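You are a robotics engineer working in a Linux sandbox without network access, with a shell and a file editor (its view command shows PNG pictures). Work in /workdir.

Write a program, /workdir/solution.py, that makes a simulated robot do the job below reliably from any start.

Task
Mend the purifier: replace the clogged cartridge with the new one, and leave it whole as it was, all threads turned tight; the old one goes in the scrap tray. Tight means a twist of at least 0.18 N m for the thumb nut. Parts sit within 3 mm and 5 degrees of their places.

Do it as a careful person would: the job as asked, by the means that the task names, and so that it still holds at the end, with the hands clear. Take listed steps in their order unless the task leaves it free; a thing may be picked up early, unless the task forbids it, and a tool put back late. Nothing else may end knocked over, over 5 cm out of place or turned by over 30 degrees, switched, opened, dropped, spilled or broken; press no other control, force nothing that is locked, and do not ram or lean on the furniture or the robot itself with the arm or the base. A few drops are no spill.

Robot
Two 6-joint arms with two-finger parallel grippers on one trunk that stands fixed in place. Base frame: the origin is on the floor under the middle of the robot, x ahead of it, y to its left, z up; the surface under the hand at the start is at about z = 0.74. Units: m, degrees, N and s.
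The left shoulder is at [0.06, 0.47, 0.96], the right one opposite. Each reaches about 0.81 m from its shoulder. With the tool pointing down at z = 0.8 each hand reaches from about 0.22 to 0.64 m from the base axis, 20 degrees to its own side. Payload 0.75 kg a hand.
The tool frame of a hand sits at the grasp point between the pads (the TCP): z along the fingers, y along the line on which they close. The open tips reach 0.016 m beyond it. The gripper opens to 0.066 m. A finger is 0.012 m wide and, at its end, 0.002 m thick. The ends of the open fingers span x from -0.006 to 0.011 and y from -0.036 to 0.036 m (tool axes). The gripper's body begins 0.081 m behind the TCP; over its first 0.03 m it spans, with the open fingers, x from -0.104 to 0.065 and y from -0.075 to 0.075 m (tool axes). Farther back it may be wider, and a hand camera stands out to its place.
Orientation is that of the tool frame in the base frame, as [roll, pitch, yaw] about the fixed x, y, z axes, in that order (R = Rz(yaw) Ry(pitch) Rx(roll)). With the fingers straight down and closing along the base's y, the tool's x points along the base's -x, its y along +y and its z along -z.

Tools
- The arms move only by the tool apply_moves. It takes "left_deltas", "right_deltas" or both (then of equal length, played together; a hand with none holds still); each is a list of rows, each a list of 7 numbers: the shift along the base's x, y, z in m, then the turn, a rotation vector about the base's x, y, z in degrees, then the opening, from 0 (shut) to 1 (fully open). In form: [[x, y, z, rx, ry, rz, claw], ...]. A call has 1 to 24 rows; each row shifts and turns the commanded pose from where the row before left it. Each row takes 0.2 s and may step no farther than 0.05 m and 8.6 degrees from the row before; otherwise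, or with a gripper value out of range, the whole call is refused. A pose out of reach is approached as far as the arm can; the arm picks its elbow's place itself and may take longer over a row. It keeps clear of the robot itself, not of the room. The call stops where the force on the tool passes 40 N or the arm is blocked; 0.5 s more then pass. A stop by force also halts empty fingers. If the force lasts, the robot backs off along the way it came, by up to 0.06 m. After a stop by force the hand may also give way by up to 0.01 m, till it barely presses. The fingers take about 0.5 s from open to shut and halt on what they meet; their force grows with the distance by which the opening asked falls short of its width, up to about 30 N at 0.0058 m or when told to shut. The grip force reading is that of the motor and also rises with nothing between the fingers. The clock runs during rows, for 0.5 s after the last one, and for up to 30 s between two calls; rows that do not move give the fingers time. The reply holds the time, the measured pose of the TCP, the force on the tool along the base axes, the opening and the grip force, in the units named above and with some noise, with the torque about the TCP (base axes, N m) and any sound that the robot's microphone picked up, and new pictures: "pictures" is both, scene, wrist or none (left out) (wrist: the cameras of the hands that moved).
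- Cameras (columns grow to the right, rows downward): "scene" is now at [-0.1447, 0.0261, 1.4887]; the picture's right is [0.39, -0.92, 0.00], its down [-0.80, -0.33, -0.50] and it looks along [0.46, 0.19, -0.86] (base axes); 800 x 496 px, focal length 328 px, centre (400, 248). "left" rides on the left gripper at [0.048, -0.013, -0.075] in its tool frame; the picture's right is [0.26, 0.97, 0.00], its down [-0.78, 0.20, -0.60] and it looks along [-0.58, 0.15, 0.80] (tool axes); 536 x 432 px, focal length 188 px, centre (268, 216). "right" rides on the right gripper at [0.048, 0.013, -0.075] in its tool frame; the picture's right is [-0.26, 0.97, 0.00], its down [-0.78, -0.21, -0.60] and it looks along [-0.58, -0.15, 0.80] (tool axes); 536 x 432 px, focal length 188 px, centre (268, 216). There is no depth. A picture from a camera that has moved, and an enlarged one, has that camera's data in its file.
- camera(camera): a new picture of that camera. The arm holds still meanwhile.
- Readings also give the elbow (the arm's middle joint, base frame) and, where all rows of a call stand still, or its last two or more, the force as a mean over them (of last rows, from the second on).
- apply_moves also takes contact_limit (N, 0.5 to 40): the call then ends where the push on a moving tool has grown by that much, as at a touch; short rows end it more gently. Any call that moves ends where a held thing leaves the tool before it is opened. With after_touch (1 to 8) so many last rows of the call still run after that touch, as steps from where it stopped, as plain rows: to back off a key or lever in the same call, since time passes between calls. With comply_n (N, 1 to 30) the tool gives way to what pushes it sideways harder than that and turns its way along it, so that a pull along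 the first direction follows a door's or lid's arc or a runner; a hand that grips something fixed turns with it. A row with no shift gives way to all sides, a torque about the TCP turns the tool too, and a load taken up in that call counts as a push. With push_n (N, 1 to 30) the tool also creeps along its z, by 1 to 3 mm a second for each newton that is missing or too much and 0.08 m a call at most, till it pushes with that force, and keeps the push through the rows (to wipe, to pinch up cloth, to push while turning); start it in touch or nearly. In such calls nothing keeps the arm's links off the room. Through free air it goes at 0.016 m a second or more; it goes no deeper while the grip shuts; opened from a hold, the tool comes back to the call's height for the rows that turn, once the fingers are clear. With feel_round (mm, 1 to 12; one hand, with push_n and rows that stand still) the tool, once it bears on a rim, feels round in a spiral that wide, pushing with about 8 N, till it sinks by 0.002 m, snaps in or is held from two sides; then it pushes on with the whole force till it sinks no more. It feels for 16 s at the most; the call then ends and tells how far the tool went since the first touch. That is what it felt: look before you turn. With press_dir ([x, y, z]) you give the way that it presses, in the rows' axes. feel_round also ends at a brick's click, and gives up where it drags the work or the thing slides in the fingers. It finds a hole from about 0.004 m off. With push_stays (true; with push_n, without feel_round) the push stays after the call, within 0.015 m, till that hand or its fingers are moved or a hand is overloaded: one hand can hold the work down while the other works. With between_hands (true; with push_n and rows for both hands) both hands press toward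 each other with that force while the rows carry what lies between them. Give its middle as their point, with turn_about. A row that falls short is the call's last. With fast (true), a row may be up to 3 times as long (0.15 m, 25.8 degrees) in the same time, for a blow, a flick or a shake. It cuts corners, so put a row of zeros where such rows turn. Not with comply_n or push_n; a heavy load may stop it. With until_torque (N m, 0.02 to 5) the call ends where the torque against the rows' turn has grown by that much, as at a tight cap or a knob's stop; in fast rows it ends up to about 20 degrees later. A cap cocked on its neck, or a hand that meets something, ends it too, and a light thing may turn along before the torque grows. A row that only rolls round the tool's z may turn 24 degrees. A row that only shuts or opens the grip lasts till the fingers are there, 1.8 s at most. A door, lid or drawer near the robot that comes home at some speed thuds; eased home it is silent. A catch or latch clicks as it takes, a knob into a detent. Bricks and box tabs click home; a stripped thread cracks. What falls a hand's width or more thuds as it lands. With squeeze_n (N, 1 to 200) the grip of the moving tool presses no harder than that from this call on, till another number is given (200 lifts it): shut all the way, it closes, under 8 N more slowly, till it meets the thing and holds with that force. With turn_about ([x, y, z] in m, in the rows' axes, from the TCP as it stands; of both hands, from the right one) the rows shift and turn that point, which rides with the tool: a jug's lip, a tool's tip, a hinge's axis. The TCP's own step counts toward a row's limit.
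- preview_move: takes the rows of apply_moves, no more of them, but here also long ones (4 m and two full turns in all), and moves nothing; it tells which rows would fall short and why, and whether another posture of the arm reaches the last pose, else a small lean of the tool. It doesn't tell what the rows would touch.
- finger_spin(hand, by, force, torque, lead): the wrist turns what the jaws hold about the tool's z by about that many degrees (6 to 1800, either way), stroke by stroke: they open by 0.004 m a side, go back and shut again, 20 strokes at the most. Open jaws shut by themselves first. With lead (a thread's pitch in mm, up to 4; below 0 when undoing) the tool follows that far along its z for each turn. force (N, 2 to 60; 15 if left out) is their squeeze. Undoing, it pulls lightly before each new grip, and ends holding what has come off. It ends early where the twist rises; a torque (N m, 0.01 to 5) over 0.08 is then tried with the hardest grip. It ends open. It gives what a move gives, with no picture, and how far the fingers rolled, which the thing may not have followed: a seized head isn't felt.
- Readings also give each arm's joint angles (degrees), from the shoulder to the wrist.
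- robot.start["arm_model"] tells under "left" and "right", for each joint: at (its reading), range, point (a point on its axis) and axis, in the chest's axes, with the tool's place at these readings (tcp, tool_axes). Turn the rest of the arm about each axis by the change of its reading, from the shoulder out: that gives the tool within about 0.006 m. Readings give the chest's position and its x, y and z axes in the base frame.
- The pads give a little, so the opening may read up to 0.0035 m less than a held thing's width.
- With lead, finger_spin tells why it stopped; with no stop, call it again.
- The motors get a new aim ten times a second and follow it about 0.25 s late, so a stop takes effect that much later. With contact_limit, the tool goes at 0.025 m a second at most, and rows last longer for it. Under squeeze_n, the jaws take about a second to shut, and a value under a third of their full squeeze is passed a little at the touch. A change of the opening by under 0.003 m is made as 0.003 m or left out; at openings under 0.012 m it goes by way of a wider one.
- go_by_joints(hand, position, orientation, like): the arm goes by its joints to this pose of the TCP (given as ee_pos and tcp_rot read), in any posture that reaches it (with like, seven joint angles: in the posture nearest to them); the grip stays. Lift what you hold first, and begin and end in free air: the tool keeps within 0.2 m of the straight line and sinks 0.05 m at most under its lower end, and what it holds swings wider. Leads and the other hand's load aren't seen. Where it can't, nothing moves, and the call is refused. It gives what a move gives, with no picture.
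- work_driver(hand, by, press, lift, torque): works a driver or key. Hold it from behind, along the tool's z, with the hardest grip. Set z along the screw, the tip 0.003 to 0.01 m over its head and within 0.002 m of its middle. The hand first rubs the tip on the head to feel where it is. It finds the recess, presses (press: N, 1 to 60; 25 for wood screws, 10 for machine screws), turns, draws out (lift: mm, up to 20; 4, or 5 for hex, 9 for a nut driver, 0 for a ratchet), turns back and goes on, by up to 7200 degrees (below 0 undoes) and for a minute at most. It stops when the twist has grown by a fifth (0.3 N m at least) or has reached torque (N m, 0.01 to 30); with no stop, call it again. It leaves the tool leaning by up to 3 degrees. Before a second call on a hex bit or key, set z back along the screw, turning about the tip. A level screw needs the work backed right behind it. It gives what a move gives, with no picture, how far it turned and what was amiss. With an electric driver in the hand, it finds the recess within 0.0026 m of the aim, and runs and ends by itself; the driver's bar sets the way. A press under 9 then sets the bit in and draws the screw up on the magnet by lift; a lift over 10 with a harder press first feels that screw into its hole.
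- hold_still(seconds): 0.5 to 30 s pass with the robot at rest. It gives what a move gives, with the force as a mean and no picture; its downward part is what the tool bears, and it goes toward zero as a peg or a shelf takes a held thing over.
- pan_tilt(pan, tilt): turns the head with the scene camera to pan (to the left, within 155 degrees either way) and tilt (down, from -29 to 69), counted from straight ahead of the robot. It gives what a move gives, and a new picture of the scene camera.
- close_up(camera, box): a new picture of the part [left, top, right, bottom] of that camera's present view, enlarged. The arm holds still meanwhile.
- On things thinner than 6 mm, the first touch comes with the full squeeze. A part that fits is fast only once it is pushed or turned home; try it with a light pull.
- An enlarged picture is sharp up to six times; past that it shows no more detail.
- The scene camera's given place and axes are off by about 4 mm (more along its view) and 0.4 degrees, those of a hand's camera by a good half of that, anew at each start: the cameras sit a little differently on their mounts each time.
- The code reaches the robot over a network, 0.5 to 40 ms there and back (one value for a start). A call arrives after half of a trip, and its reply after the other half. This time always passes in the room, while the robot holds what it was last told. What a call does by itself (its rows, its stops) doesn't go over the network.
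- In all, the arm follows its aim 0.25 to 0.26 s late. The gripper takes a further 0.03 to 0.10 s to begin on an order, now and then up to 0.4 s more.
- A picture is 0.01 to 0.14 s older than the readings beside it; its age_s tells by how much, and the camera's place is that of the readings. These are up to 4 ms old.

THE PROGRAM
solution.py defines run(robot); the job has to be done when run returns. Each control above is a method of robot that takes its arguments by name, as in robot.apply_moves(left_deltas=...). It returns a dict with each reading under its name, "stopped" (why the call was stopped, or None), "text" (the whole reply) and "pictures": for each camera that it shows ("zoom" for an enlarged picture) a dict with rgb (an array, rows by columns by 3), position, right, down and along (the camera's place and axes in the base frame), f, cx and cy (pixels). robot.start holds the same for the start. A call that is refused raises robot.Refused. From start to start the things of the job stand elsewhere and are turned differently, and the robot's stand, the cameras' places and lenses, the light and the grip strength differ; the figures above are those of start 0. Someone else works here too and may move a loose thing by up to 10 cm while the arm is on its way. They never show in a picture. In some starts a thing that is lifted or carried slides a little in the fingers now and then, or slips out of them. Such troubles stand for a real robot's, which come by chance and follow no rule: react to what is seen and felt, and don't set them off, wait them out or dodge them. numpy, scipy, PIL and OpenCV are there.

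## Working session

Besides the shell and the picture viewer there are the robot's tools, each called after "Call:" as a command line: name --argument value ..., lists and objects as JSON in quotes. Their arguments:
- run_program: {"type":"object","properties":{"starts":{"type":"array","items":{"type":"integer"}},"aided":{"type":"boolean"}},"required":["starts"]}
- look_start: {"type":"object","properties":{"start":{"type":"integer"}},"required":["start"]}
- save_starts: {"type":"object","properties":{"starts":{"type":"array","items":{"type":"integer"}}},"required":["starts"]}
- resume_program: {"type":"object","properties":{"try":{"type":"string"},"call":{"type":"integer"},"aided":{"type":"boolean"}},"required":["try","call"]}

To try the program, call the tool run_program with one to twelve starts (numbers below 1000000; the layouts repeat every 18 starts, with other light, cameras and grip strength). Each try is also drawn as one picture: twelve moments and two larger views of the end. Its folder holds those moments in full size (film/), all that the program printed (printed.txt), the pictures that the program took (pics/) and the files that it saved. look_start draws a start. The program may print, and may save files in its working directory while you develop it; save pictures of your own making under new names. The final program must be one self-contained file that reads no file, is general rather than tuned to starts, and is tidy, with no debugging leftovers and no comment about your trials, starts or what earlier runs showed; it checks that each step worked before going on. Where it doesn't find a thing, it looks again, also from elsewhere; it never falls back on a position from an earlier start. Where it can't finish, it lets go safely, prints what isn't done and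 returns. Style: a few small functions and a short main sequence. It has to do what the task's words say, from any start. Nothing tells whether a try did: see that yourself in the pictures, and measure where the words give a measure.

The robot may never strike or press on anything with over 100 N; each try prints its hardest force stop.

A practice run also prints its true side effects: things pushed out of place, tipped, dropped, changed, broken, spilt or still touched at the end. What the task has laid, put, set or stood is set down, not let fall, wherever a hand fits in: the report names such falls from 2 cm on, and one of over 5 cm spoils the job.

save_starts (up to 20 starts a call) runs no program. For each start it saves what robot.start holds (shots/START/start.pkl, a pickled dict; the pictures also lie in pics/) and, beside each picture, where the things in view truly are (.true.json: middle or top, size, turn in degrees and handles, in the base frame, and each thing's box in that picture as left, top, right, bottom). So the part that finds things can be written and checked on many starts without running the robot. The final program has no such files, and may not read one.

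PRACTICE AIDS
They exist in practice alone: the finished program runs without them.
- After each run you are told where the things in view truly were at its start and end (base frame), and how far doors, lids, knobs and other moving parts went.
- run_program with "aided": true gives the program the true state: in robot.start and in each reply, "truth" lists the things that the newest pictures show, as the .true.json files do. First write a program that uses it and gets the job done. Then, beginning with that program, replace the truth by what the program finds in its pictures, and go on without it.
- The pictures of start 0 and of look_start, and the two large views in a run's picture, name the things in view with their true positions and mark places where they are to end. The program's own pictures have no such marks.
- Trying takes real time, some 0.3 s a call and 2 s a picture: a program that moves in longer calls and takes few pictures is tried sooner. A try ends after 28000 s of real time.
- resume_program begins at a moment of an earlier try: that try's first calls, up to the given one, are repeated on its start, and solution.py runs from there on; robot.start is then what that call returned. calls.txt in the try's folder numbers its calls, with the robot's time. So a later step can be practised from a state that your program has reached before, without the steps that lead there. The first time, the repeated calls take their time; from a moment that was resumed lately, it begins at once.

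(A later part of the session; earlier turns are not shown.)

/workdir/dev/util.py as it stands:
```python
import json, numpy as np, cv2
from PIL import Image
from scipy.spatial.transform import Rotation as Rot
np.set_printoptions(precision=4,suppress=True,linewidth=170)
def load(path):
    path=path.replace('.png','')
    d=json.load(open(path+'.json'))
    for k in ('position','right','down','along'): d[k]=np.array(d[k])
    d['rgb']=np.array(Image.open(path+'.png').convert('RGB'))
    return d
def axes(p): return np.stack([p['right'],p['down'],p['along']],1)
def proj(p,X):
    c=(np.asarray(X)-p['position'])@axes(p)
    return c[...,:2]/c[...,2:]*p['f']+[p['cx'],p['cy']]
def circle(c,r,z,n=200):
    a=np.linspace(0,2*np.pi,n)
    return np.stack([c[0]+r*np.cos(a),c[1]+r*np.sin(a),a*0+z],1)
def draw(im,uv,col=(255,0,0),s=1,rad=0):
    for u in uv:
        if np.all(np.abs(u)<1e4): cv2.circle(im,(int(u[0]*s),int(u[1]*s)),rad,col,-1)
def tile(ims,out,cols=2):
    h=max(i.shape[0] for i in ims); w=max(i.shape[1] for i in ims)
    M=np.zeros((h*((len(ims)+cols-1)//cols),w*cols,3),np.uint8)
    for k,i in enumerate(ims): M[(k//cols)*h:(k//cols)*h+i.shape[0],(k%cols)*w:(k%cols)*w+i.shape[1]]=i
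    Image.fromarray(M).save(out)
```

```bash
cd /workdir && cat harness.py && cat dev/lib.py && cat dev/show.py
```

```text
import pickle, json, time, os, traceback, builtins
np.set_printoptions(precision=4,suppress=True,linewidth=190)
OUT=open('out.txt','w')
def say(*a):
    builtins.print(*a,file=OUT); OUT.flush()
def print(*a):
    builtins.print(*[str(x)[:110] for x in a]); say('!!',*a)
class Spy:
    def __init__(s,robot,tape=None):
        s.r=robot; s.Refused=robot.Refused; s.n=0; s.old=tape or []; s.start=s.old[0][2] if tape else robot.start
        s.truth=s.start.get('truth'); s.tape=[('start',{},s.start)]; s.cpu=time.process_time()
    def __getattr__(s,name):
        def f(**kw):
            cpu=time.process_time()-s.cpu; s.n+=1
            if s.n<len(s.old):
                assert s.old[s.n][0]==name,(s.n,name,s.old[s.n][0]); r=s.old[s.n][2]
            else: r=getattr(s.r,name)(**kw)
            s.tape.append((name,kw,r)); s.cpu=time.process_time()
            if r.get('truth'): s.truth=r['truth']
            side=kw.get('hand') or ('left' if 'left_deltas' in kw else 'right' if 'right_deltas' in kw else None)
            slow=f'cpu={cpu:.1f}' if cpu>1.5 else ''
            if side:
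                extra=r['text'].split('clock:')[0].strip(); arm=ARMS[side]
                opts={k:v for k,v in kw.items() if 'deltas' not in k and k!='hand'}
                q=np.radians(r[side+'_joint angles'])[JOINTS]; p=np.array(r[side+'_ee_pos']); p=(p+arm.fk(q+arm.offsets)[0]-arm.fk(q)[0]-[0,0,TABLE])*1000
                say(f"   #{s.n} t={r['clock']} {side[0]} p={p.round(1).tolist()} F={r[side+'_wrist_force']} Mz={r[side+'_moment'][2]} j4={r[side+'_joint angles'][3]} j7={r[side+'_joint angles'][6]} w={r[side+'_width']}",opts or '',(r['stopped'] or '').split(' (the readings')[0],extra if extra not in('done','') else '',[(k,v) for k,v in r.items() if k!='text' and isinstance(v,(str,list)) and not k.startswith(('left','right','chest','stopped','truth','head'))] or '',slow)
            else: say(f"   #{s.n} {name}",slow)
            return r
        return f
VIEWS=[]; ARMS={}; FITS=[]
_init=View.__init__
def _view(s,arm,pic):
    _init(s,arm,pic); s.n=arm.robot.n
    VIEWS.append(dict(n=s.n,side=arm.side,pic=pic,width=arm.width,offsets=arm.offsets.copy(),eye=arm.eye.copy(),read=s.read,truth=arm.robot.truth))
View.__init__=_view
_ainit=Arm.__init__
def _arm(s,robot,side): ARMS[side]=s; _ainit(s,robot,side)
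Arm.__init__=_arm
mm=lambda v:(np.asarray(v)*1000).round(1).tolist()
_fit=fit; QUIET=[0]
def fit(view,shape,p,R=np.eye(3),reach=0.01,depth=0.003,tilt=0.001,cover=None):
    out=_fit(view,shape,p,R,reach,depth,tilt,cover)
    FITS.append(dict(n=view.n,shape=(shape.solids,shape.rims,shape.sides),p=p,R=R,args=(reach,depth,tilt),cover=cover and ((cover[0].solids,cover[0].rims,cover[0].sides),cover[1],cover[2]),out=out))
    if not QUIET[0]: say(f'      fit@{view.n} q={out[0]:.2f} moved={mm(out[1]-p)} at={mm(out[1]-[0,0,TABLE])} axis={mm(out[2][:,2])}')
    return out
def _wrap(name,show=False,quiet=False):
    f=globals()[name]
    def g(*a,**k):
        if not quiet: say(f'> {name}',*[getattr(x,'name',None) or getattr(x,'side','') if isinstance(x,(Part,Arm)) else '' for x in a])
        QUIET[0]+=quiet
        try: r=f(*a,**k)
        finally: QUIET[0]-=quiet
        if show: say(f'< {name}',show(r,*a))
        return r
    globals()[name]=g
def tru(name):
    return [(t['name'],t.get('centre'),t.get('yaw'),t.get('tilt')) for t in ARMS['left'].robot.truth or [] if t['name'] in name]
for _n in 'find_tray survey pick hand_over set_down scrap thread unscrew start_nut tighten recover see_held'.split(): _wrap(_n)
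_wrap('find',lambda r,b,p:(p.foot,p.axes[:,2]))
_wrap('fit_whole',lambda r,v,n:(v.n,round(r[0],2),r[1],r[2][:,2]),True)
_wrap('calibrate',lambda r,b,a:(r[0],np.degrees(a.offsets)))
_wrap('calibrate_camera',lambda r,a:(r,mm(a.eye-a.given_eye)))
_wrap('free_spot',lambda r,b,p,*_:(r,np.degrees(b.lean)))
_wrap('tray_middle',lambda r,v:r)
_wrap('lower',lambda r,a,foot,*_:(mm(r),mm(foot-[0,0,TABLE]),mm(a.load.in_hand[0])))
_wrap('over_rod',lambda r,b,*_:(mm(b.worker.pose[0]+b.worker.pose[1]@b.worker.load.in_hand[0]-b.body.foot),tru(('thumb nut','new cartridge','purifier base'))))
_wrap('close_on',lambda r,b,a,p:(mm(p.in_hand[0]),mm(p.in_hand[1][:,2])))
_wrap('grip_nut',lambda r,b,t:(mm(b.worker.pose[0]-b.nut.tcp(r)),mm(b.nut.foot-b.body.foot),tru(('thumb nut','purifier base'))))
_run=run
def run(robot):
    tape=None
    if os.path.exists('/workdir/resume.txt'):
        name,n=open('/workdir/resume.txt').read().split(); tape=pickle.load(open(f'/workdir/runs/{name}/views.pkl','rb'))[2][:int(n)+1]
    robot=Spy(robot,tape)
    try: _run(robot)
    except Exception: say(traceback.format_exc()); print('ERR',traceback.format_exc()[-100:])
    finally: pickle.dump((VIEWS,robot.start,robot.tape,FITS),open('views.pkl','wb'))
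import sys, pickle, numpy as np, cv2
sys.path.insert(0,'/workdir/dev')
from util import tile
np.set_printoptions(precision=4,suppress=True,linewidth=170)
def source(*parts):
    g={}
    exec(compile(''.join(open('/workdir/'+p).read() for p in parts),'sol','exec'),g)
    return g
class Fake:
    def __init__(s,start): s.start=start
def views(g,run):
    V,start=pickle.load(open('/workdir/runs/'+run+'/views.pkl',"rb"))[:2]
    out={}
    for v in V:
        a=g['Arm'](Fake(start),v['side']); a.offsets=v['offsets']; a.eye=v['eye']; a.read=v['read']; a.width=v['width']
        w=g['View'](a,v['pic']); w.truth=v['truth']; w.n=v['n']; out[v['n']]=w
    return out,start
def overlay(g,w,items,s=2):
    im=cv2.resize(w.rgb,None,fx=s,fy=s,interpolation=cv2.INTER_CUBIC)
    for it,col in zip(items,[(255,0,0),(0,255,0),(255,0,255),(0,255,255),(255,255,0)]*3):
        X,uv,n=g['trace'](w,*it)
        for u in uv: cv2.circle(im,(int((u[0]+.5)*s),int((u[1]+.5)*s)),1,col,-1)
    cv2.putText(im,str(getattr(w,'n','')),(5,25),0,0.8,(255,255,0),2)
    return im
from lib import *
V=pickle.load(open(f'/workdir/runs/{sys.argv[1]}/views.pkl','rb'))[0]
V={v['n']:v for v in V}; ims=[]
for n in sys.argv[3:]:
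    im=V[int(n)]['pic']['rgb'].copy(); cv2.putText(im,n,(5,25),0,.8,(255,255,0),2); ims.append(im)
tile(ims,'/workdir/pics/a.png',int(sys.argv[2]))
```

Call:
run_program --starts '[7,1,2,3,5,6]' --aided true

```text
start 7: the program ran to its end; ended at 623 s after 456 calls; force stops 0; side effects: none; picture: runs/010_start7/film.png
truly, at the start (base frame, m): purifier base middle [0.398, 0.077, 0.811], turned -118.0 degrees; centring ring middle [0.401, 0.084, 0.766], turned -118.0 degrees; centring ring middle [0.401, 0.084, 0.834], turned -118.0 degrees; carbon block middle [0.401, 0.084, 0.849], turned -118.0 degrees; clear housing middle [0.401, 0.084, 0.812], turned -118.0 degrees; housing lid middle [0.401, 0.084, 0.864], turned -118.0 degrees; new cartridge middle [0.453, 0.271, 0.78], turned 61.0 degrees; thumb nut middle [0.401, 0.084, 0.879], turned -118.0 degrees; clogged cartridge middle [0.401, 0.084, 0.8], turned -118.0 degrees; filter scrap top [0.459, -0.314, 0.744], turned -91.0 degrees; scrap tray middle [0.459, -0.314, 0.755], turned -91.0 degrees; leaflet middle [0.646, -0.208, 0.873], turned -92.0 degrees; parts board middle [0.485, 0.251, 0.752], turned -79.0 degrees
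truly, at the end (base frame, m): purifier base middle [0.354, 0.099, 0.811], turned -155.0 degrees; centring ring middle [0.361, 0.102, 0.766], turned -159.0 degrees; centring ring middle [0.36, 0.103, 0.834], turned -149.0 degrees; carbon block middle [0.361, 0.103, 0.849], turned -158.0 degrees; clear housing middle [0.36, 0.102, 0.812], turned -155.0 degrees; housing lid middle [0.36, 0.102, 0.864], turned -101.0 degrees; new cartridge middle [0.36, 0.102, 0.8], turned -6.0 degrees; thumb nut middle [0.361, 0.102, 0.879], turned -144.0 degrees; clogged cartridge middle [0.46, -0.34, 0.774], turned -180.0 degrees; filter scrap top [0.461, -0.313, 0.744], turned -91.0 degrees; scrap tray middle [0.461, -0.313, 0.755], turned -91.0 degrees; parts board middle [0.484, 0.251, 0.752], turned -79.0 degrees; leaflet middle [0.646, -0.208, 0.873], turned -92.0 degrees

start 1: the program ran to its end; ended at 108 s after 108 calls; force stops 0; side effects: none; picture: runs/010_start1/film.png
truly, at the start (base frame, m): purifier base middle [0.352, 0.033, 0.811], turned -126.0 degrees; centring ring middle [0.356, 0.039, 0.766], turned -126.0 degrees; centring ring middle [0.356, 0.039, 0.834], turned -126.0 degrees; carbon block middle [0.356, 0.039, 0.849], turned -126.0 degrees; clear housing middle [0.356, 0.039, 0.812], turned -126.0 degrees; housing lid middle [0.356, 0.039, 0.864], turned -126.0 degrees; new cartridge middle [0.416, 0.297, 0.759], turned 4.0 degrees; thumb nut middle [0.356, 0.039, 0.879], turned -126.0 degrees; clogged cartridge middle [0.356, 0.039, 0.8], turned -126.0 degrees; filter scrap top [0.379, -0.326, 0.744], turned -71.0 degrees; parts board middle [0.407, 0.195, 0.752], turned -91.0 degrees; scrap tray middle [0.379,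 -0.326, 0.755], turned -71.0 degrees; leaflet middle [0.623, -0.235, 0.873], turned -94.0 degrees
truly, at the end (base frame, m): purifier base middle [0.352, 0.033, 0.811], turned -126.0 degrees; centring ring middle [0.356, 0.039, 0.766], turned -126.0 degrees; centring ring middle [0.356, 0.039, 0.834], turned -126.0 degrees; carbon block middle [0.356, 0.039, 0.849], turned -126.0 degrees; clear housing middle [0.356, 0.039, 0.812], turned -126.0 degrees; housing lid middle [0.356, 0.039, 0.864], turned -126.0 degrees; new cartridge middle [0.416, 0.297, 0.759], turned 4.0 degrees; thumb nut middle [0.356, 0.039, 0.879], turned -126.0 degrees; clogged cartridge middle [0.356, 0.039, 0.8], turned -126.0 degrees; filter scrap top [0.379, -0.326, 0.744], turned -71.0 degrees; scrap tray middle [0.379, -0.326, 0.755], turned -71.0 degrees; parts board middle [0.407, 0.195, 0.752], turned -91.0 degrees; leaflet middle [0.623, -0.235, 0.873], turned -94.0 degrees
Not finished: the new cartridge is nowhere to be seen

start 2: the program ran to its end; ended at 702 s after 535 calls; force stops 0; side effects: none; picture: runs/010_start2/film.png
truly, at the start (base frame, m): purifier base middle [0.378, -0.032, 0.811], turned -63.0 degrees; centring ring middle [0.375, -0.025, 0.766], turned -63.0 degrees; centring ring middle [0.375, -0.025, 0.834], turned -63.0 degrees; carbon block middle [0.375, -0.025, 0.849], turned -63.0 degrees; clear housing middle [0.375, -0.025, 0.812], turned -63.0 degrees; housing lid middle [0.375, -0.025, 0.864], turned -63.0 degrees; new cartridge middle [0.476, 0.297, 0.78], turned 63.0 degrees; thumb nut middle [0.375, -0.025, 0.879], turned -63.0 degrees; clogged cartridge middle [0.375, -0.025, 0.8], turned -63.0 degrees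; filter scrap top [0.415, -0.267, 0.744], turned -92.0 degrees; scrap tray middle [0.415, -0.267, 0.755], turned -92.0 degrees; leaflet middle [0.661, -0.204, 0.873], turned -83.0 degrees; parts board middle [0.501, 0.253, 0.752], turned -122.0 degrees
truly, at the end (base frame, m): purifier base middle [0.381, -0.039, 0.811], turned -44.0 degrees; centring ring middle [0.376, -0.034, 0.766], turned -46.0 degrees; centring ring middle [0.376, -0.033, 0.834], turned -36.0 degrees; carbon block middle [0.376, -0.033, 0.849], turned -36.0 degrees; clear housing middle [0.376, -0.033, 0.812], turned -39.0 degrees; housing lid middle [0.376, -0.034, 0.864], turned 67.0 degrees; new cartridge middle [0.375, -0.033, 0.8], turned -38.0 degrees; thumb nut middle [0.376, -0.034, 0.879], turned -139.0 degrees; clogged cartridge middle [0.404, -0.29, 0.774], turned 32.0 degrees; filter scrap top [0.416, -0.266, 0.744], turned -92.0 degrees; scrap tray middle [0.416, -0.266, 0.755], turned -92.0 degrees; parts board middle [0.501, 0.253, 0.752], turned -122.0 degrees
Trying again: the fingers missed the thumb nut
Trying again: the new cartridge was not where it had been

start 3: the program ran to its end; ended at 217 s after 208 calls; force stops 2, the hardest at 45 N; side effects: none; picture: runs/010_start3/film.png
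truly, at the start (base frame, m): purifier base middle [0.336, 0.028, 0.811], turned -55.0 degrees; carbon block middle [0.331, 0.035, 0.849], turned -55.0 degrees; clear housing middle [0.331, 0.035, 0.812], turned -55.0 degrees; housing lid middle [0.331, 0.035, 0.864], turned -55.0 degrees; new cartridge middle [0.32, 0.219, 0.78], turned 138.0 degrees; thumb nut middle [0.331, 0.035, 0.879], turned -55.0 degrees; clogged cartridge middle [0.331, 0.035, 0.8], turned -55.0 degrees; filter scrap top [0.347, -0.356, 0.744], turned -66.0 degrees; parts board middle [0.36, 0.2, 0.752], turned -73.0 degrees; leaflet middle [0.573, -0.287, 0.873], turned -97.0 degrees; scrap tray middle [0.347, -0.356, 0.755], turned -66.0 degrees
truly, at the end (base frame, m): purifier base middle [0.327, 0.009, 0.811], turned -40.0 degrees; centring ring middle [0.321, 0.014, 0.766], turned -40.0 degrees; centring ring middle [0.321, 0.014, 0.834], turned -39.0 degrees; carbon block middle [0.322, 0.013, 0.849], turned -42.0 degrees; clear housing middle [0.323, 0.013, 0.812], turned -42.0 degrees; housing lid middle [0.322, 0.013, 0.864], turned -40.0 degrees; new cartridge middle [0.32, 0.219, 0.78], turned 138.0 degrees; thumb nut middle [0.322, 0.014, 0.885], turned -103.0 degrees; clogged cartridge middle [0.321, 0.014, 0.8], turned -40.0 degrees; filter scrap top [0.347, -0.356, 0.744], turned -66.0 degrees; scrap tray middle [0.347, -0.356, 0.755], turned -66.0 degrees; parts board middle [0.36, 0.2, 0.752], turned -73.0 degrees; leaflet middle [0.573, -0.287, 0.873], turned -97.0 degrees
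Trying again: the thumb nut slipped out of the fingers
Trying again: the left arm was stopped: stopped in row 4 (left hand): the force on the tool passed its limit at 42 N (the re
Trying again: the thumb nut is nowhere to be seen
Trying again: the left arm was stopped: stopped in row 3 (left hand): the force on the tool passed its limit at 45 N (the re
Not finished: gave up on the thumb nut

start 5: the program ran to its end; ended at 589 s after 484 calls; force stops 0; side effects: none; picture: runs/010_start5/film.png
truly, at the start (base frame, m): purifier base middle [0.358, 0.121, 0.811], turned -131.0 degrees; centring ring middle [0.363, 0.127, 0.766], turned -131.0 degrees; centring ring middle [0.363, 0.127, 0.834], turned -131.0 degrees; carbon block middle [0.363, 0.127, 0.849], turned -131.0 degrees; clear housing middle [0.363, 0.127, 0.812], turned -131.0 degrees; housing lid middle [0.363, 0.127, 0.864], turned -131.0 degrees; new cartridge middle [0.459, 0.324, 0.78], turned 142.0 degrees; thumb nut middle [0.363, 0.127, 0.879], turned -131.0 degrees; clogged cartridge middle [0.363, 0.127, 0.8], turned -131.0 degrees; filter scrap top [0.375, -0.232, 0.744], turned -96.0 degrees; parts board middle [0.408, 0.291, 0.752], turned -104.0 degrees; scrap tray middle [0.375, -0.232, 0.755], turned -96.0 degrees; leaflet middle [0.591, -0.189, 0.873], turned -86.0 degrees
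truly, at the end (base frame, m): purifier base middle [0.337, 0.145, 0.811], turned -142.0 degrees; centring ring middle [0.343, 0.149, 0.766], turned -142.0 degrees; centring ring middle [0.343, 0.149, 0.834], turned -145.0 degrees; carbon block middle [0.343, 0.149, 0.849], turned -145.0 degrees; clear housing middle [0.344, 0.149, 0.812], turned -142.0 degrees; housing lid middle [0.343, 0.15, 0.864], turned -142.0 degrees; new cartridge middle [0.343, 0.149, 0.8], turned 86.0 degrees; thumb nut middle [0.343, 0.149, 0.879], turned -113.0 degrees; clogged cartridge middle [0.37, -0.247, 0.774], turned -170.0 degrees; filter scrap top [0.377, -0.231, 0.744], turned -96.0 degrees; scrap tray middle [0.377, -0.231, 0.755], turned -96.0 degrees; parts board middle [0.408, 0.291, 0.752], turned -104.0 degrees; leaflet middle [0.591, -0.189, 0.873], turned -86.0 degrees

start 6: the program ran to its end; ended at 118 s after 126 calls; force stops 0; side effects: none; picture: runs/010_start6/film.png
truly, at the start (base frame, m): purifier base middle [0.413, -0.058, 0.811], turned -92.0 degrees; centring ring middle [0.413, -0.051, 0.766], turned -92.0 degrees; centring ring middle [0.413, -0.051, 0.834], turned -92.0 degrees; carbon block middle [0.413, -0.051, 0.849], turned -92.0 degrees; clear housing middle [0.413, -0.051, 0.812], turned -92.0 degrees; housing lid middle [0.413, -0.051, 0.864], turned -92.0 degrees; new cartridge middle [0.498, 0.174, 0.759], turned -50.0 degrees; thumb nut middle [0.413, -0.051, 0.879], turned -92.0 degrees; clogged cartridge middle [0.413, -0.051, 0.8], turned -92.0 degrees; filter scrap top [0.375, -0.411, 0.744], turned -85.0 degrees; parts board middle [0.419, 0.102, 0.752], turned -56.0 degrees; scrap tray middle [0.375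, -0.411, 0.755], turned -85.0 degrees; leaflet middle [0.61, -0.274, 0.873], turned -93.0 degrees
truly, at the end (base frame, m): purifier base middle [0.413, -0.058, 0.811], turned -92.0 degrees; centring ring middle [0.413, -0.051, 0.766], turned -92.0 degrees; centring ring middle [0.413, -0.051, 0.834], turned -92.0 degrees; carbon block middle [0.413, -0.051, 0.849], turned -92.0 degrees; clear housing middle [0.413, -0.051, 0.812], turned -92.0 degrees; housing lid middle [0.413, -0.051, 0.864], turned -92.0 degrees; new cartridge middle [0.498, 0.174, 0.759], turned -50.0 degrees; thumb nut middle [0.413, -0.051, 0.879], turned -92.0 degrees; clogged cartridge middle [0.413, -0.051, 0.8], turned -92.0 degrees; filter scrap top [0.375, -0.411, 0.744], turned -85.0 degrees; scrap tray middle [0.375, -0.411, 0.755], turned -85.0 degrees; parts board middle [0.419, 0.102, 0.752], turned -56.0 degrees; leaflet middle [0.61, -0.274, 0.873], turned -93.0 degrees
Not finished: the new cartridge is nowhere to be seen
```

```bash
cd /workdir; wc runs/010_start7/out.txt; cut -c1-230 runs/010_start7/out.txt | sed -n 1,175p
```

```text
  721  7298 55689 runs/010_start7/out.txt
> survey 
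   #1 t=1.8 l p=[279.0, 338.7, 321.3] F=[3.1, -2.0, 1.7] Mz=0.01 j4=110.1 j7=31.0 w=0.066     
   #2 t=3.9 r p=[279.7, -340.3, 320.8] F=[2.6, 1.8, 0.7] Mz=0.01 j4=110.1 j7=30.7 w=0.066     
> calibrate_camera left
   #3 close_up 
< calibrate_camera (np.float64(0.8772233310725432), [-3.0, 0.3, 0.2])
> calibrate_camera right
   #4 close_up 
< calibrate_camera (np.float64(0.5977914100256163), [-0.8, -2.6, -0.4])
> find  purifier
   #5 t=4.9 r p=[280.9, -339.5, 319.3] F=[-3.2, -1.5, -2.4] Mz=-0.01 j4=109.8 j7=30.7 w=0.066     
   #6 t=7.0 l p=[311.2, 100.1, 314.6] F=[-2.6, 4.4, -3.3] Mz=0.01 j4=66.2 j7=55.8 w=0.066     
   #7 camera 
   #8 close_up 
      fit@8 q=0.14 moved=[-30.7, 11.4, -6.8] at=[664.3, 431.4, -2.8] axis=[-0.1, 0.1, 1000.0]
   #9 close_up 
      fit@9 q=0.63 moved=[-8.4, 0.5, -5.4] at=[411.6, 90.5, -1.4] axis=[0.6, -2.5, 1000.0]
< find (array([0.4116, 0.0905, 0.7386]), array([ 0.0006, -0.0025,  1.    ]))
   #10 t=9.4 l p=[278.4, 340.4, 321.6] F=[3.2, -1.0, 2.0] Mz=-0.02 j4=110.3 j7=30.7 w=0.066     
> calibrate  right
   #11 t=12.1 r p=[341.2, -18.1, 269.5] F=[-4.1, -7.0, -3.7] Mz=0.03 j4=39.1 j7=0.2 w=0.066     
   #12 t=12.8 r p=[341.2, -18.1, 269.6] F=[-4.5, -6.4, -2.9] Mz=-0.01 j4=39.1 j7=0.2 w=0.066     
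   #13 close_up 
< fit_whole (13, np.float64(0.76), array([0.3881, 0.0895, 0.7406]), array([ 0.0369, -0.0182,  0.9992]))
   #14 t=15.2 r p=[382.2, -17.2, 218.9] F=[-5.3, -6.9, -1.4] Mz=0.0 j4=37.4 j7=-37.6 w=0.066     
   #15 t=15.9 r p=[382.2, -17.2, 218.9] F=[-3.5, -6.1, -2.3] Mz=-0.02 j4=37.4 j7=-37.6 w=0.066     
   #16 close_up 
< fit_whole (13, np.float64(0.75), array([0.4063, 0.0808, 0.74  ]), array([ 0.0001, -0.0004,  1.    ]))
< fit_whole (16, np.float64(0.75), array([0.4063, 0.0798, 0.7406]), array([-0.0035,  0.0006,  1.    ]))
   #17 t=19.6 r p=[330.4, 11.5, 218.2] F=[1.1, 1.6, 0.3] Mz=-0.01 j4=39.7 j7=35.8 w=0.066     
   #18 t=20.4 r p=[330.4, 11.5, 218.1] F=[-0.6, -0.8, -0.5] Mz=-0.02 j4=39.7 j7=35.8 w=0.066     
   #19 close_up 
< fit_whole (13, np.float64(0.75), array([0.4076, 0.0796, 0.7402]), array([ 0.0017, -0.0009,  1.    ]))
< fit_whole (16, np.float64(0.76), array([0.4073, 0.0793, 0.7405]), array([-0.0004,  0.0011,  1.    ]))
< fit_whole (19, np.float64(0.75), array([0.4069, 0.0793, 0.741 ]), array([ 0.003 , -0.0047,  1.    ]))
   #20 t=23.3 r p=[359.0, 5.6, 197.2] F=[-1.5, -1.7, 0.8] Mz=0.01 j4=38.0 j7=-0.6 w=0.066     
   #21 t=24.1 r p=[359.0, 5.6, 197.1] F=[-0.5, -1.1, 0.5] Mz=-0.01 j4=38.0 j7=-0.6 w=0.066     
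   #22 close_up 
< fit_whole (13, np.float64(0.75), array([0.4071, 0.0797, 0.7403]), array([0.0008, 0.0004, 1.    ]))
< fit_whole (16, np.float64(0.76), array([0.4069, 0.079 , 0.7409]), array([-0.0024,  0.0021,  1.    ]))
< fit_whole (19, np.float64(0.76), array([0.4068, 0.0798, 0.7412]), array([ 0.0018, -0.0036,  1.    ]))
< fit_whole (22, np.float64(0.75), array([0.4067, 0.0793, 0.7407]), array([0.0014, 0.0016, 1.    ]))
< calibrate (array([0.4071, 0.0796, 0.7409]), array([-0.0056,  0.0939, -0.1559, -2.3988, -0.1135,  0.6087]))
   #23 t=28.3 r p=[277.7, -340.1, 323.1] F=[2.7, 1.9, 0.9] Mz=0.0 j4=110.2 j7=30.0 w=0.066     
> calibrate  left
   #24 t=30.7 l p=[351.2, 156.8, 265.4] F=[-3.7, 2.9, -1.6] Mz=0.01 j4=81.7 j7=0.3 w=0.066     
   #25 t=31.4 l p=[351.3, 156.7, 265.1] F=[-2.2, 4.0, -1.2] Mz=0.02 j4=81.6 j7=0.2 w=0.066     
   #26 close_up 
< fit_whole (26, np.float64(0.78), array([0.4055, 0.0926, 0.7361]), array([-0.0211, -0.0433,  0.9988]))
   #27 t=33.8 l p=[337.9, 89.4, 218.4] F=[-3.1, 4.5, -0.8] Mz=0.02 j4=75.8 j7=37.9 w=0.066     
   #28 t=34.5 l p=[338.1, 89.3, 218.5] F=[-3.3, 3.8, -0.9] Mz=-0.01 j4=75.8 j7=37.9 w=0.066     
   #29 close_up 
< fit_whole (26, np.float64(0.78), array([0.3956, 0.073 , 0.7399]), array([-0.0001,  0.    ,  1.    ]))
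< fit_whole (29, np.float64(0.75), array([0.3975, 0.0722, 0.7402]), array([0.0024, 0.0045, 1.    ]))
   #30 t=38.5 l p=[392.7, 133.4, 218.1] F=[-2.0, 2.9, 0.0] Mz=0.01 j4=75.8 j7=-40.1 w=0.066     
   #31 t=39.2 l p=[392.8, 133.4, 218.1] F=[-2.9, 1.3, -0.3] Mz=0.0 j4=75.8 j7=-40.1 w=0.066     
   #32 close_up 
< fit_whole (26, np.float64(0.78), array([0.3997, 0.0743, 0.7391]), array([-0.0004, -0.0021,  1.    ]))
< fit_whole (29, np.float64(0.74), array([0.3997, 0.0736, 0.7393]), array([0.0007, 0.0031, 1.    ]))
< fit_whole (32, np.float64(0.78), array([0.3991, 0.0747, 0.739 ]), array([-0.0029, -0.0043,  1.    ]))
   #33 t=42.4 l p=[368.3, 112.9, 199.2] F=[0.8, -0.4, 1.3] Mz=-0.01 j4=78.9 j7=-2.5 w=0.066     
   #34 t=43.1 l p=[368.2, 113.0, 198.8] F=[-0.2, 0.0, 2.0] Mz=-0.02 j4=78.9 j7=-2.5 w=0.066     
   #35 close_up 
< fit_whole (26, np.float64(0.78), array([0.3994, 0.0738, 0.7401]), array([ 0.0007, -0.0002,  1.    ]))
< fit_whole (29, np.float64(0.74), array([0.3993, 0.0732, 0.7402]), array([0.0017, 0.005 , 1.    ]))
< fit_whole (32, np.float64(0.78), array([0.399 , 0.0741, 0.7401]), array([-0.002 , -0.0022,  1.    ]))
< fit_whole (35, np.float64(0.79), array([0.3991, 0.0734, 0.7404]), array([-0.0001,  0.0014,  1.    ]))
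< calibrate (array([0.3994, 0.0735, 0.7401]), array([-0.016 ,  0.2339, -0.722 ,  2.5676, -0.5375,  2.0798]))
   #36 t=47.3 l p=[309.1, 100.7, 320.4] F=[-0.3, 0.5, -2.8] Mz=-0.02 j4=67.0 j7=54.1 w=0.066     cpu=1.9
   #37 camera 
   #38 t=48.9 l p=[359.1, 220.0, 321.4] F=[3.5, -4.0, 2.2] Mz=0.0 j4=91.3 j7=42.8 w=0.066     
   #39 camera 
   #40 t=50.4 l p=[329.2, 340.8, 321.8] F=[4.0, -2.4, 1.1] Mz=0.04 j4=103.4 j7=23.1 w=0.066     
   #41 camera 
   #42 t=51.6 l p=[279.4, 340.3, 320.8] F=[2.8, -2.3, 1.3] Mz=-0.03 j4=111.1 j7=28.4 w=0.066     
> find_tray 
   #43 t=53.7 r p=[310.7, -101.8, 316.2] F=[-3.0, -3.9, -1.6] Mz=0.02 j4=66.5 j7=55.3 w=0.066     
   #44 camera 
> tray_middle 
< tray_middle (array([ 0.5  , -0.27 ,  0.744]), np.float64(0.018027756377319945))
   #45 t=55.3 r p=[359.6, -218.4, 318.4] F=[3.3, 3.7, 2.1] Mz=-0.01 j4=90.1 j7=44.2 w=0.066     
   #46 camera 
> tray_middle 
< tray_middle (array([ 0.465, -0.32 ,  0.744]), np.float64(0.06))
   #47 t=57.0 r p=[279.4, -339.9, 321.7] F=[2.3, 1.5, 0.5] Mz=-0.01 j4=110.4 j7=29.9 w=0.066     
> find  new cartridge
   #48 t=57.9 r p=[280.6, -339.1, 320.2] F=[-2.6, -1.1, -1.9] Mz=-0.03 j4=110.1 j7=29.8 w=0.066     
   #49 t=60.1 l p=[309.7, 99.0, 315.3] F=[-2.7, 4.7, -2.0] Mz=-0.02 j4=66.9 j7=53.5 w=0.066     
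   #50 camera 
   #51 close_up 
      fit@51 q=0.70 moved=[9.0, 1.6, 6.3] at=[454.0, 261.6, 10.3] axis=[-1.1, -0.3, 1000.0]
      fit@51 q=0.44 moved=[25.2, 5.0, 5.2] at=[440.2, 265.0, 25.2] axis=[1000.0, 6.3, -0.1]
      fit@51 q=0.55 moved=[16.5, 12.6, 4.0] at=[435.5, 257.6, 24.0] axis=[869.8, 493.5, -0.8]
      fit@51 q=0.55 moved=[6.6, 19.3, 7.7] at=[436.6, 253.3, 27.7] axis=[486.0, 873.9, 0.1]
      fit@51 q=0.57 moved=[15.6, 33.8, -15.2] at=[460.6, 263.8, 4.8] axis=[11.7, 999.9, 0.6]
      fit@51 q=0.62 moved=[0.3, 20.7, -8.0] at=[460.3, 254.8, 12.0] axis=[-450.1, 893.0, 0.2]
      fit@51 q=0.49 moved=[10.3, 33.5, -12.2] at=[481.3, 278.5, 7.8] axis=[-937.4, 348.4, -0.1]
< find (array([0.454 , 0.2616, 0.7503]), array([-0.0011, -0.0003,  1.    ]))
   #52 t=61.6 r p=[279.7, -341.5, 321.2] F=[2.4, 1.3, 0.5] Mz=0.03 j4=110.3 j7=29.8 w=0.066     
> free_spot  carbon block  
< free_spot (array([0.29, 0.31, 0.74]), np.float64(0.0))
> free_spot  housing with its lid  
< free_spot (array([0.3 , 0.18, 0.74]), np.float64(0.0))
> free_spot  thumb nut  
< free_spot (array([0.37, 0.32, 0.74]), np.float64(0.0))
> unscrew 
   #53 t=63.3 l p=[310.1, 98.6, 315.7] F=[-3.4, 4.2, -2.8] Mz=-0.02 j4=66.2 j7=53.7 w=0.043     
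   #54 t=65.7 l p=[401.0, 72.4, 202.2] F=[-4.5, 4.9, -1.3] Mz=0.0 j4=59.3 j7=-1.6 w=0.043     
   #55 close_up 
      fit@55 q=0.62 moved=[-0.4, 0.1, 0.6] at=[399.0, 73.7, 0.7] axis=[-6.3, 4.3, 1000.0]
   #56 t=67.9 l p=[398.2, 74.6, 167.7] F=[0.8, -1.7, 1.7] Mz=0.0 j4=65.2 j7=-2.0 w=0.043     
   #57 t=69.2 l p=[398.4, 74.9, 154.7] F=[1.2, -0.7, 2.2] Mz=0.0 j4=66.8 j7=-2.0 w=0.043     
> grip_nut  
   #58 t=71.2 l p=[398.1, 75.1, 151.6] F=[0.5, -1.4, 0.9] Mz=-0.01 j4=67.0 j7=-159.8 w=0.043     
   #59 close_up 
      fit@59 q=0.66 moved=[-0.5, -0.0, -0.3] at=[397.7, 74.2, 0.4] axis=[-2.0, 1.9, 1000.0]
   #60 close_up 
      fit@60 q=0.54 moved=[1.5, -0.4, 3.0] at=[399.0, 74.1, 135.2] axis=[-0.6, -0.1, 1000.0]
   #61 t=72.4 l p=[398.6, 74.9, 155.5] F=[0.5, -0.6, -2.6] Mz=0.01 j4=66.5 j7=-162.2 w=0.043     
   #62 t=73.3 l p=[398.9, 74.6, 157.6] F=[-0.6, -0.1, -2.3] Mz=-0.01 j4=66.4 j7=-162.2 w=0.043     
   #63 t=74.2 l p=[399.0, 74.4, 158.0] F=[-0.7, 0.0, -2.5] Mz=-0.06 j4=66.4 j7=-162.1 w=0.0269     
< grip_nut ([-0.0, 0.3, -0.1], [1.5, -0.4, 134.8], [('purifier base', [0.398, 0.077, 0.811], -118.0, 0), ('thumb nut', [0.401, 0.084, 0.879], -118.0, 0)])
   #64 t=77.5 l p=[399.1, 75.7, 160.0] F=[-2.4, 3.3, 0.1] Mz=-0.02 j4=66.1 j7=157.6 w=0.0269     
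   #65 t=78.5 l p=[400.7, 74.1, 160.1] F=[1.8, -1.3, -2.0] Mz=0.03 j4=66.0 j7=158.0 w=0.043     
> grip_nut  
   #66 t=81.8 l p=[401.7, 71.6, 164.7] F=[0.2, -1.5, -0.5] Mz=0.02 j4=65.3 j7=-159.4 w=0.043     
   #67 close_up 
      fit@67 q=0.63 moved=[-0.4, 2.2, 0.2] at=[397.0, 76.6, 0.6] axis=[-1.5, -0.5, 1000.0]
   #68 close_up 
      fit@68 q=0.52 moved=[1.1, -0.5, 0.2] at=[397.9, 76.1, 136.5] axis=[-1.7, -0.2, 1000.0]
   #69 t=83.0 l p=[398.2, 75.2, 159.0] F=[3.7, -5.7, -0.3] Mz=0.03 j4=66.9 j7=-161.7 w=0.043     
   #70 t=84.4 l p=[398.8, 75.8, 159.1] F=[3.7, -2.8, -1.0] Mz=0.0 j4=67.4 j7=-161.7 w=0.0262     
< grip_nut ([0.9, -0.3, -0.3], [1.1, -0.5, 135.9], [('purifier base', [0.397, 0.078, 0.811], -115.0, 0), ('thumb nut', [0.4, 0.085, 0.881], -158.0, 0)])
   #71 t=87.7 l p=[398.3, 75.4, 160.3] F=[3.7, -5.8, -0.1] Mz=-0.02 j4=67.2 j7=157.5 w=0.0262     
   #72 t=88.6 l p=[397.8, 76.1, 160.7] F=[-0.3, -1.2, -1.6] Mz=-0.01 j4=67.2 j7=157.9 w=0.0432     
> grip_nut  
   #73 t=92.0 l p=[398.5, 75.7, 162.5] F=[1.1, -2.2, -1.6] Mz=0.03 j4=66.9 j7=-159.3 w=0.0432     
   #74 close_up 
      fit@74 q=0.63 moved=[0.2, -0.4, -0.1] at=[397.0, 76.1, 0.4] axis=[-2.4, 0.6, 1000.0]
   #75 close_up 
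      fit@75 q=0.59 moved=[0.8, 0.0, -0.6] at=[397.5, 76.2, 137.0] axis=[-3.0, 0.1, 1000.0]
   #76 t=93.2 l p=[397.6, 76.4, 161.5] F=[0.1, -1.8, 0.7] Mz=0.03 j4=67.1 j7=-161.7 w=0.0432     
   #77 t=94.2 l p=[397.2, 76.1, 161.3] F=[2.8, -4.2, 5.5] Mz=0.06 j4=67.1 j7=-162.1 w=0.0265     
< grip_nut ([-0.3, -0.1, 1.4], [0.8, 0.0, 136.5], [('purifier base', [0.397, 0.078, 0.811], -115.0, 0), ('thumb nut', [0.4, 0.085, 0.882], 159.0, 0)])
   #78 t=97.5 l p=[398.2, 76.9, 162.4] F=[0.8, -1.4, 9.5] Mz=-0.05 j4=66.8 j7=157.1 w=0.0267     
   #79 t=98.4 l p=[397.8, 77.2, 161.9] F=[1.5, -1.4, 0.9] Mz=-0.01 j4=66.9 j7=157.7 w=0.0426     
> grip_nut  
   #80 t=101.7 l p=[397.1, 77.6, 158.2] F=[-1.2, -1.1, 0.7] Mz=-0.02 j4=67.1 j7=-159.6 w=0.0426     
   #81 close_up 
      fit@81 q=0.64 moved=[0.2, -0.1, 0.1] at=[396.9, 76.1, 0.5] axis=[-1.3, 0.0, 1000.0]
   #82 close_up 
      fit@82 q=0.60 moved=[1.0, -0.1, 0.4] at=[397.7, 76.0, 138.5] axis=[-4.9, 2.4, 1000.0]
   #83 t=102.9 l p=[398.6, 75.9, 160.9] F=[1.3, -1.2, -2.4] Mz=-0.02 j4=66.5 j7=-162.2 w=0.0426     
   #84 t=103.8 l p=[399.4, 75.1, 162.2] F=[0.6, -0.1, -3.6] Mz=0.06 j4=66.3 j7=-162.3 w=0.0269     
< grip_nut ([1.7, -0.9, 0.8], [1.0, -0.1, 138.0], [('purifier base', [0.397, 0.078, 0.811], -115.0, 0), ('thumb nut', [0.4, 0.085, 0.883], 119.0, 0)])
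   #85 t=107.1 l p=[398.8, 74.4, 163.2] F=[1.9, -1.5, 0.7] Mz=0.01 j4=66.2 j7=157.2 w=0.0269     
   #86 t=108.0 l p=[399.3, 74.0, 163.5] F=[2.3, -3.2, -1.4] Mz=0.03 j4=66.2 j7=157.3 w=0.043     
> grip_nut  
   #87 t=111.3 l p=[400.1, 72.6, 165.5] F=[3.7, -4.8, -1.8] Mz=0.01 j4=66.0 j7=-159.1 w=0.043     
   #88 close_up 
      fit@88 q=0.64 moved=[0.5, 0.2, 0.0] at=[397.2, 76.3, 0.5] axis=[-2.7, 0.7, 1000.0]
   #89 close_up 
      fit@89 q=0.57 moved=[1.0, -0.4, 0.1] at=[397.9, 76.0, 139.7] axis=[-5.6, 2.3, 1000.0]
   #90 t=112.5 l p=[397.7, 75.3, 163.7] F=[5.0, -6.0, -0.4] Mz=-0.02 j4=66.6 j7=-161.8 w=0.043     
   #91 t=113.5 l p=[397.9, 75.9, 163.8] F=[5.5, -7.2, 0.3] Mz=-0.07 j4=66.6 j7=-162.0 w=0.026     
< grip_nut ([0.1, -0.1, 1.1], [1.0, -0.4, 139.1], [('purifier base', [0.397, 0.078, 0.811], -115.0, 0), ('thumb nut', [0.4, 0.085, 0.884], 78.0, 0)])
   #92 t=116.9 l p=[398.1, 75.9, 165.2] F=[2.1, -2.8, -0.8] Mz=-0.05 j4=66.5 j7=157.1 w=0.026     
   #93 t=118.2 l p=[394.4, 78.5, 167.8] F=[-4.1, 5.6, -17.9] Mz=0.01 j4=66.0 j7=154.9 w=0.026     
   #94 t=119.1 l p=[396.6, 77.5, 166.7] F=[-1.4, 2.1, 12.0] Mz=-0.01 j4=66.3 j7=154.8 w=0.026     
   #95 t=120.2 l p=[397.2, 76.9, 165.8] F=[-2.2, 2.4, 0.6] Mz=0.02 j4=66.3 j7=154.9 w=0.043     
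> grip_nut  
   #96 t=123.5 l p=[398.6, 77.0, 161.5] F=[-1.8, 2.7, -0.2] Mz=-0.01 j4=66.5 j7=-159.6 w=0.043     
   #97 close_up 
      fit@97 q=0.60 moved=[-5.2, 4.5, -0.5] at=[391.6, 80.8, 0.1] axis=[-3.8, -0.6, 1000.0]
   #98 close_up 
```

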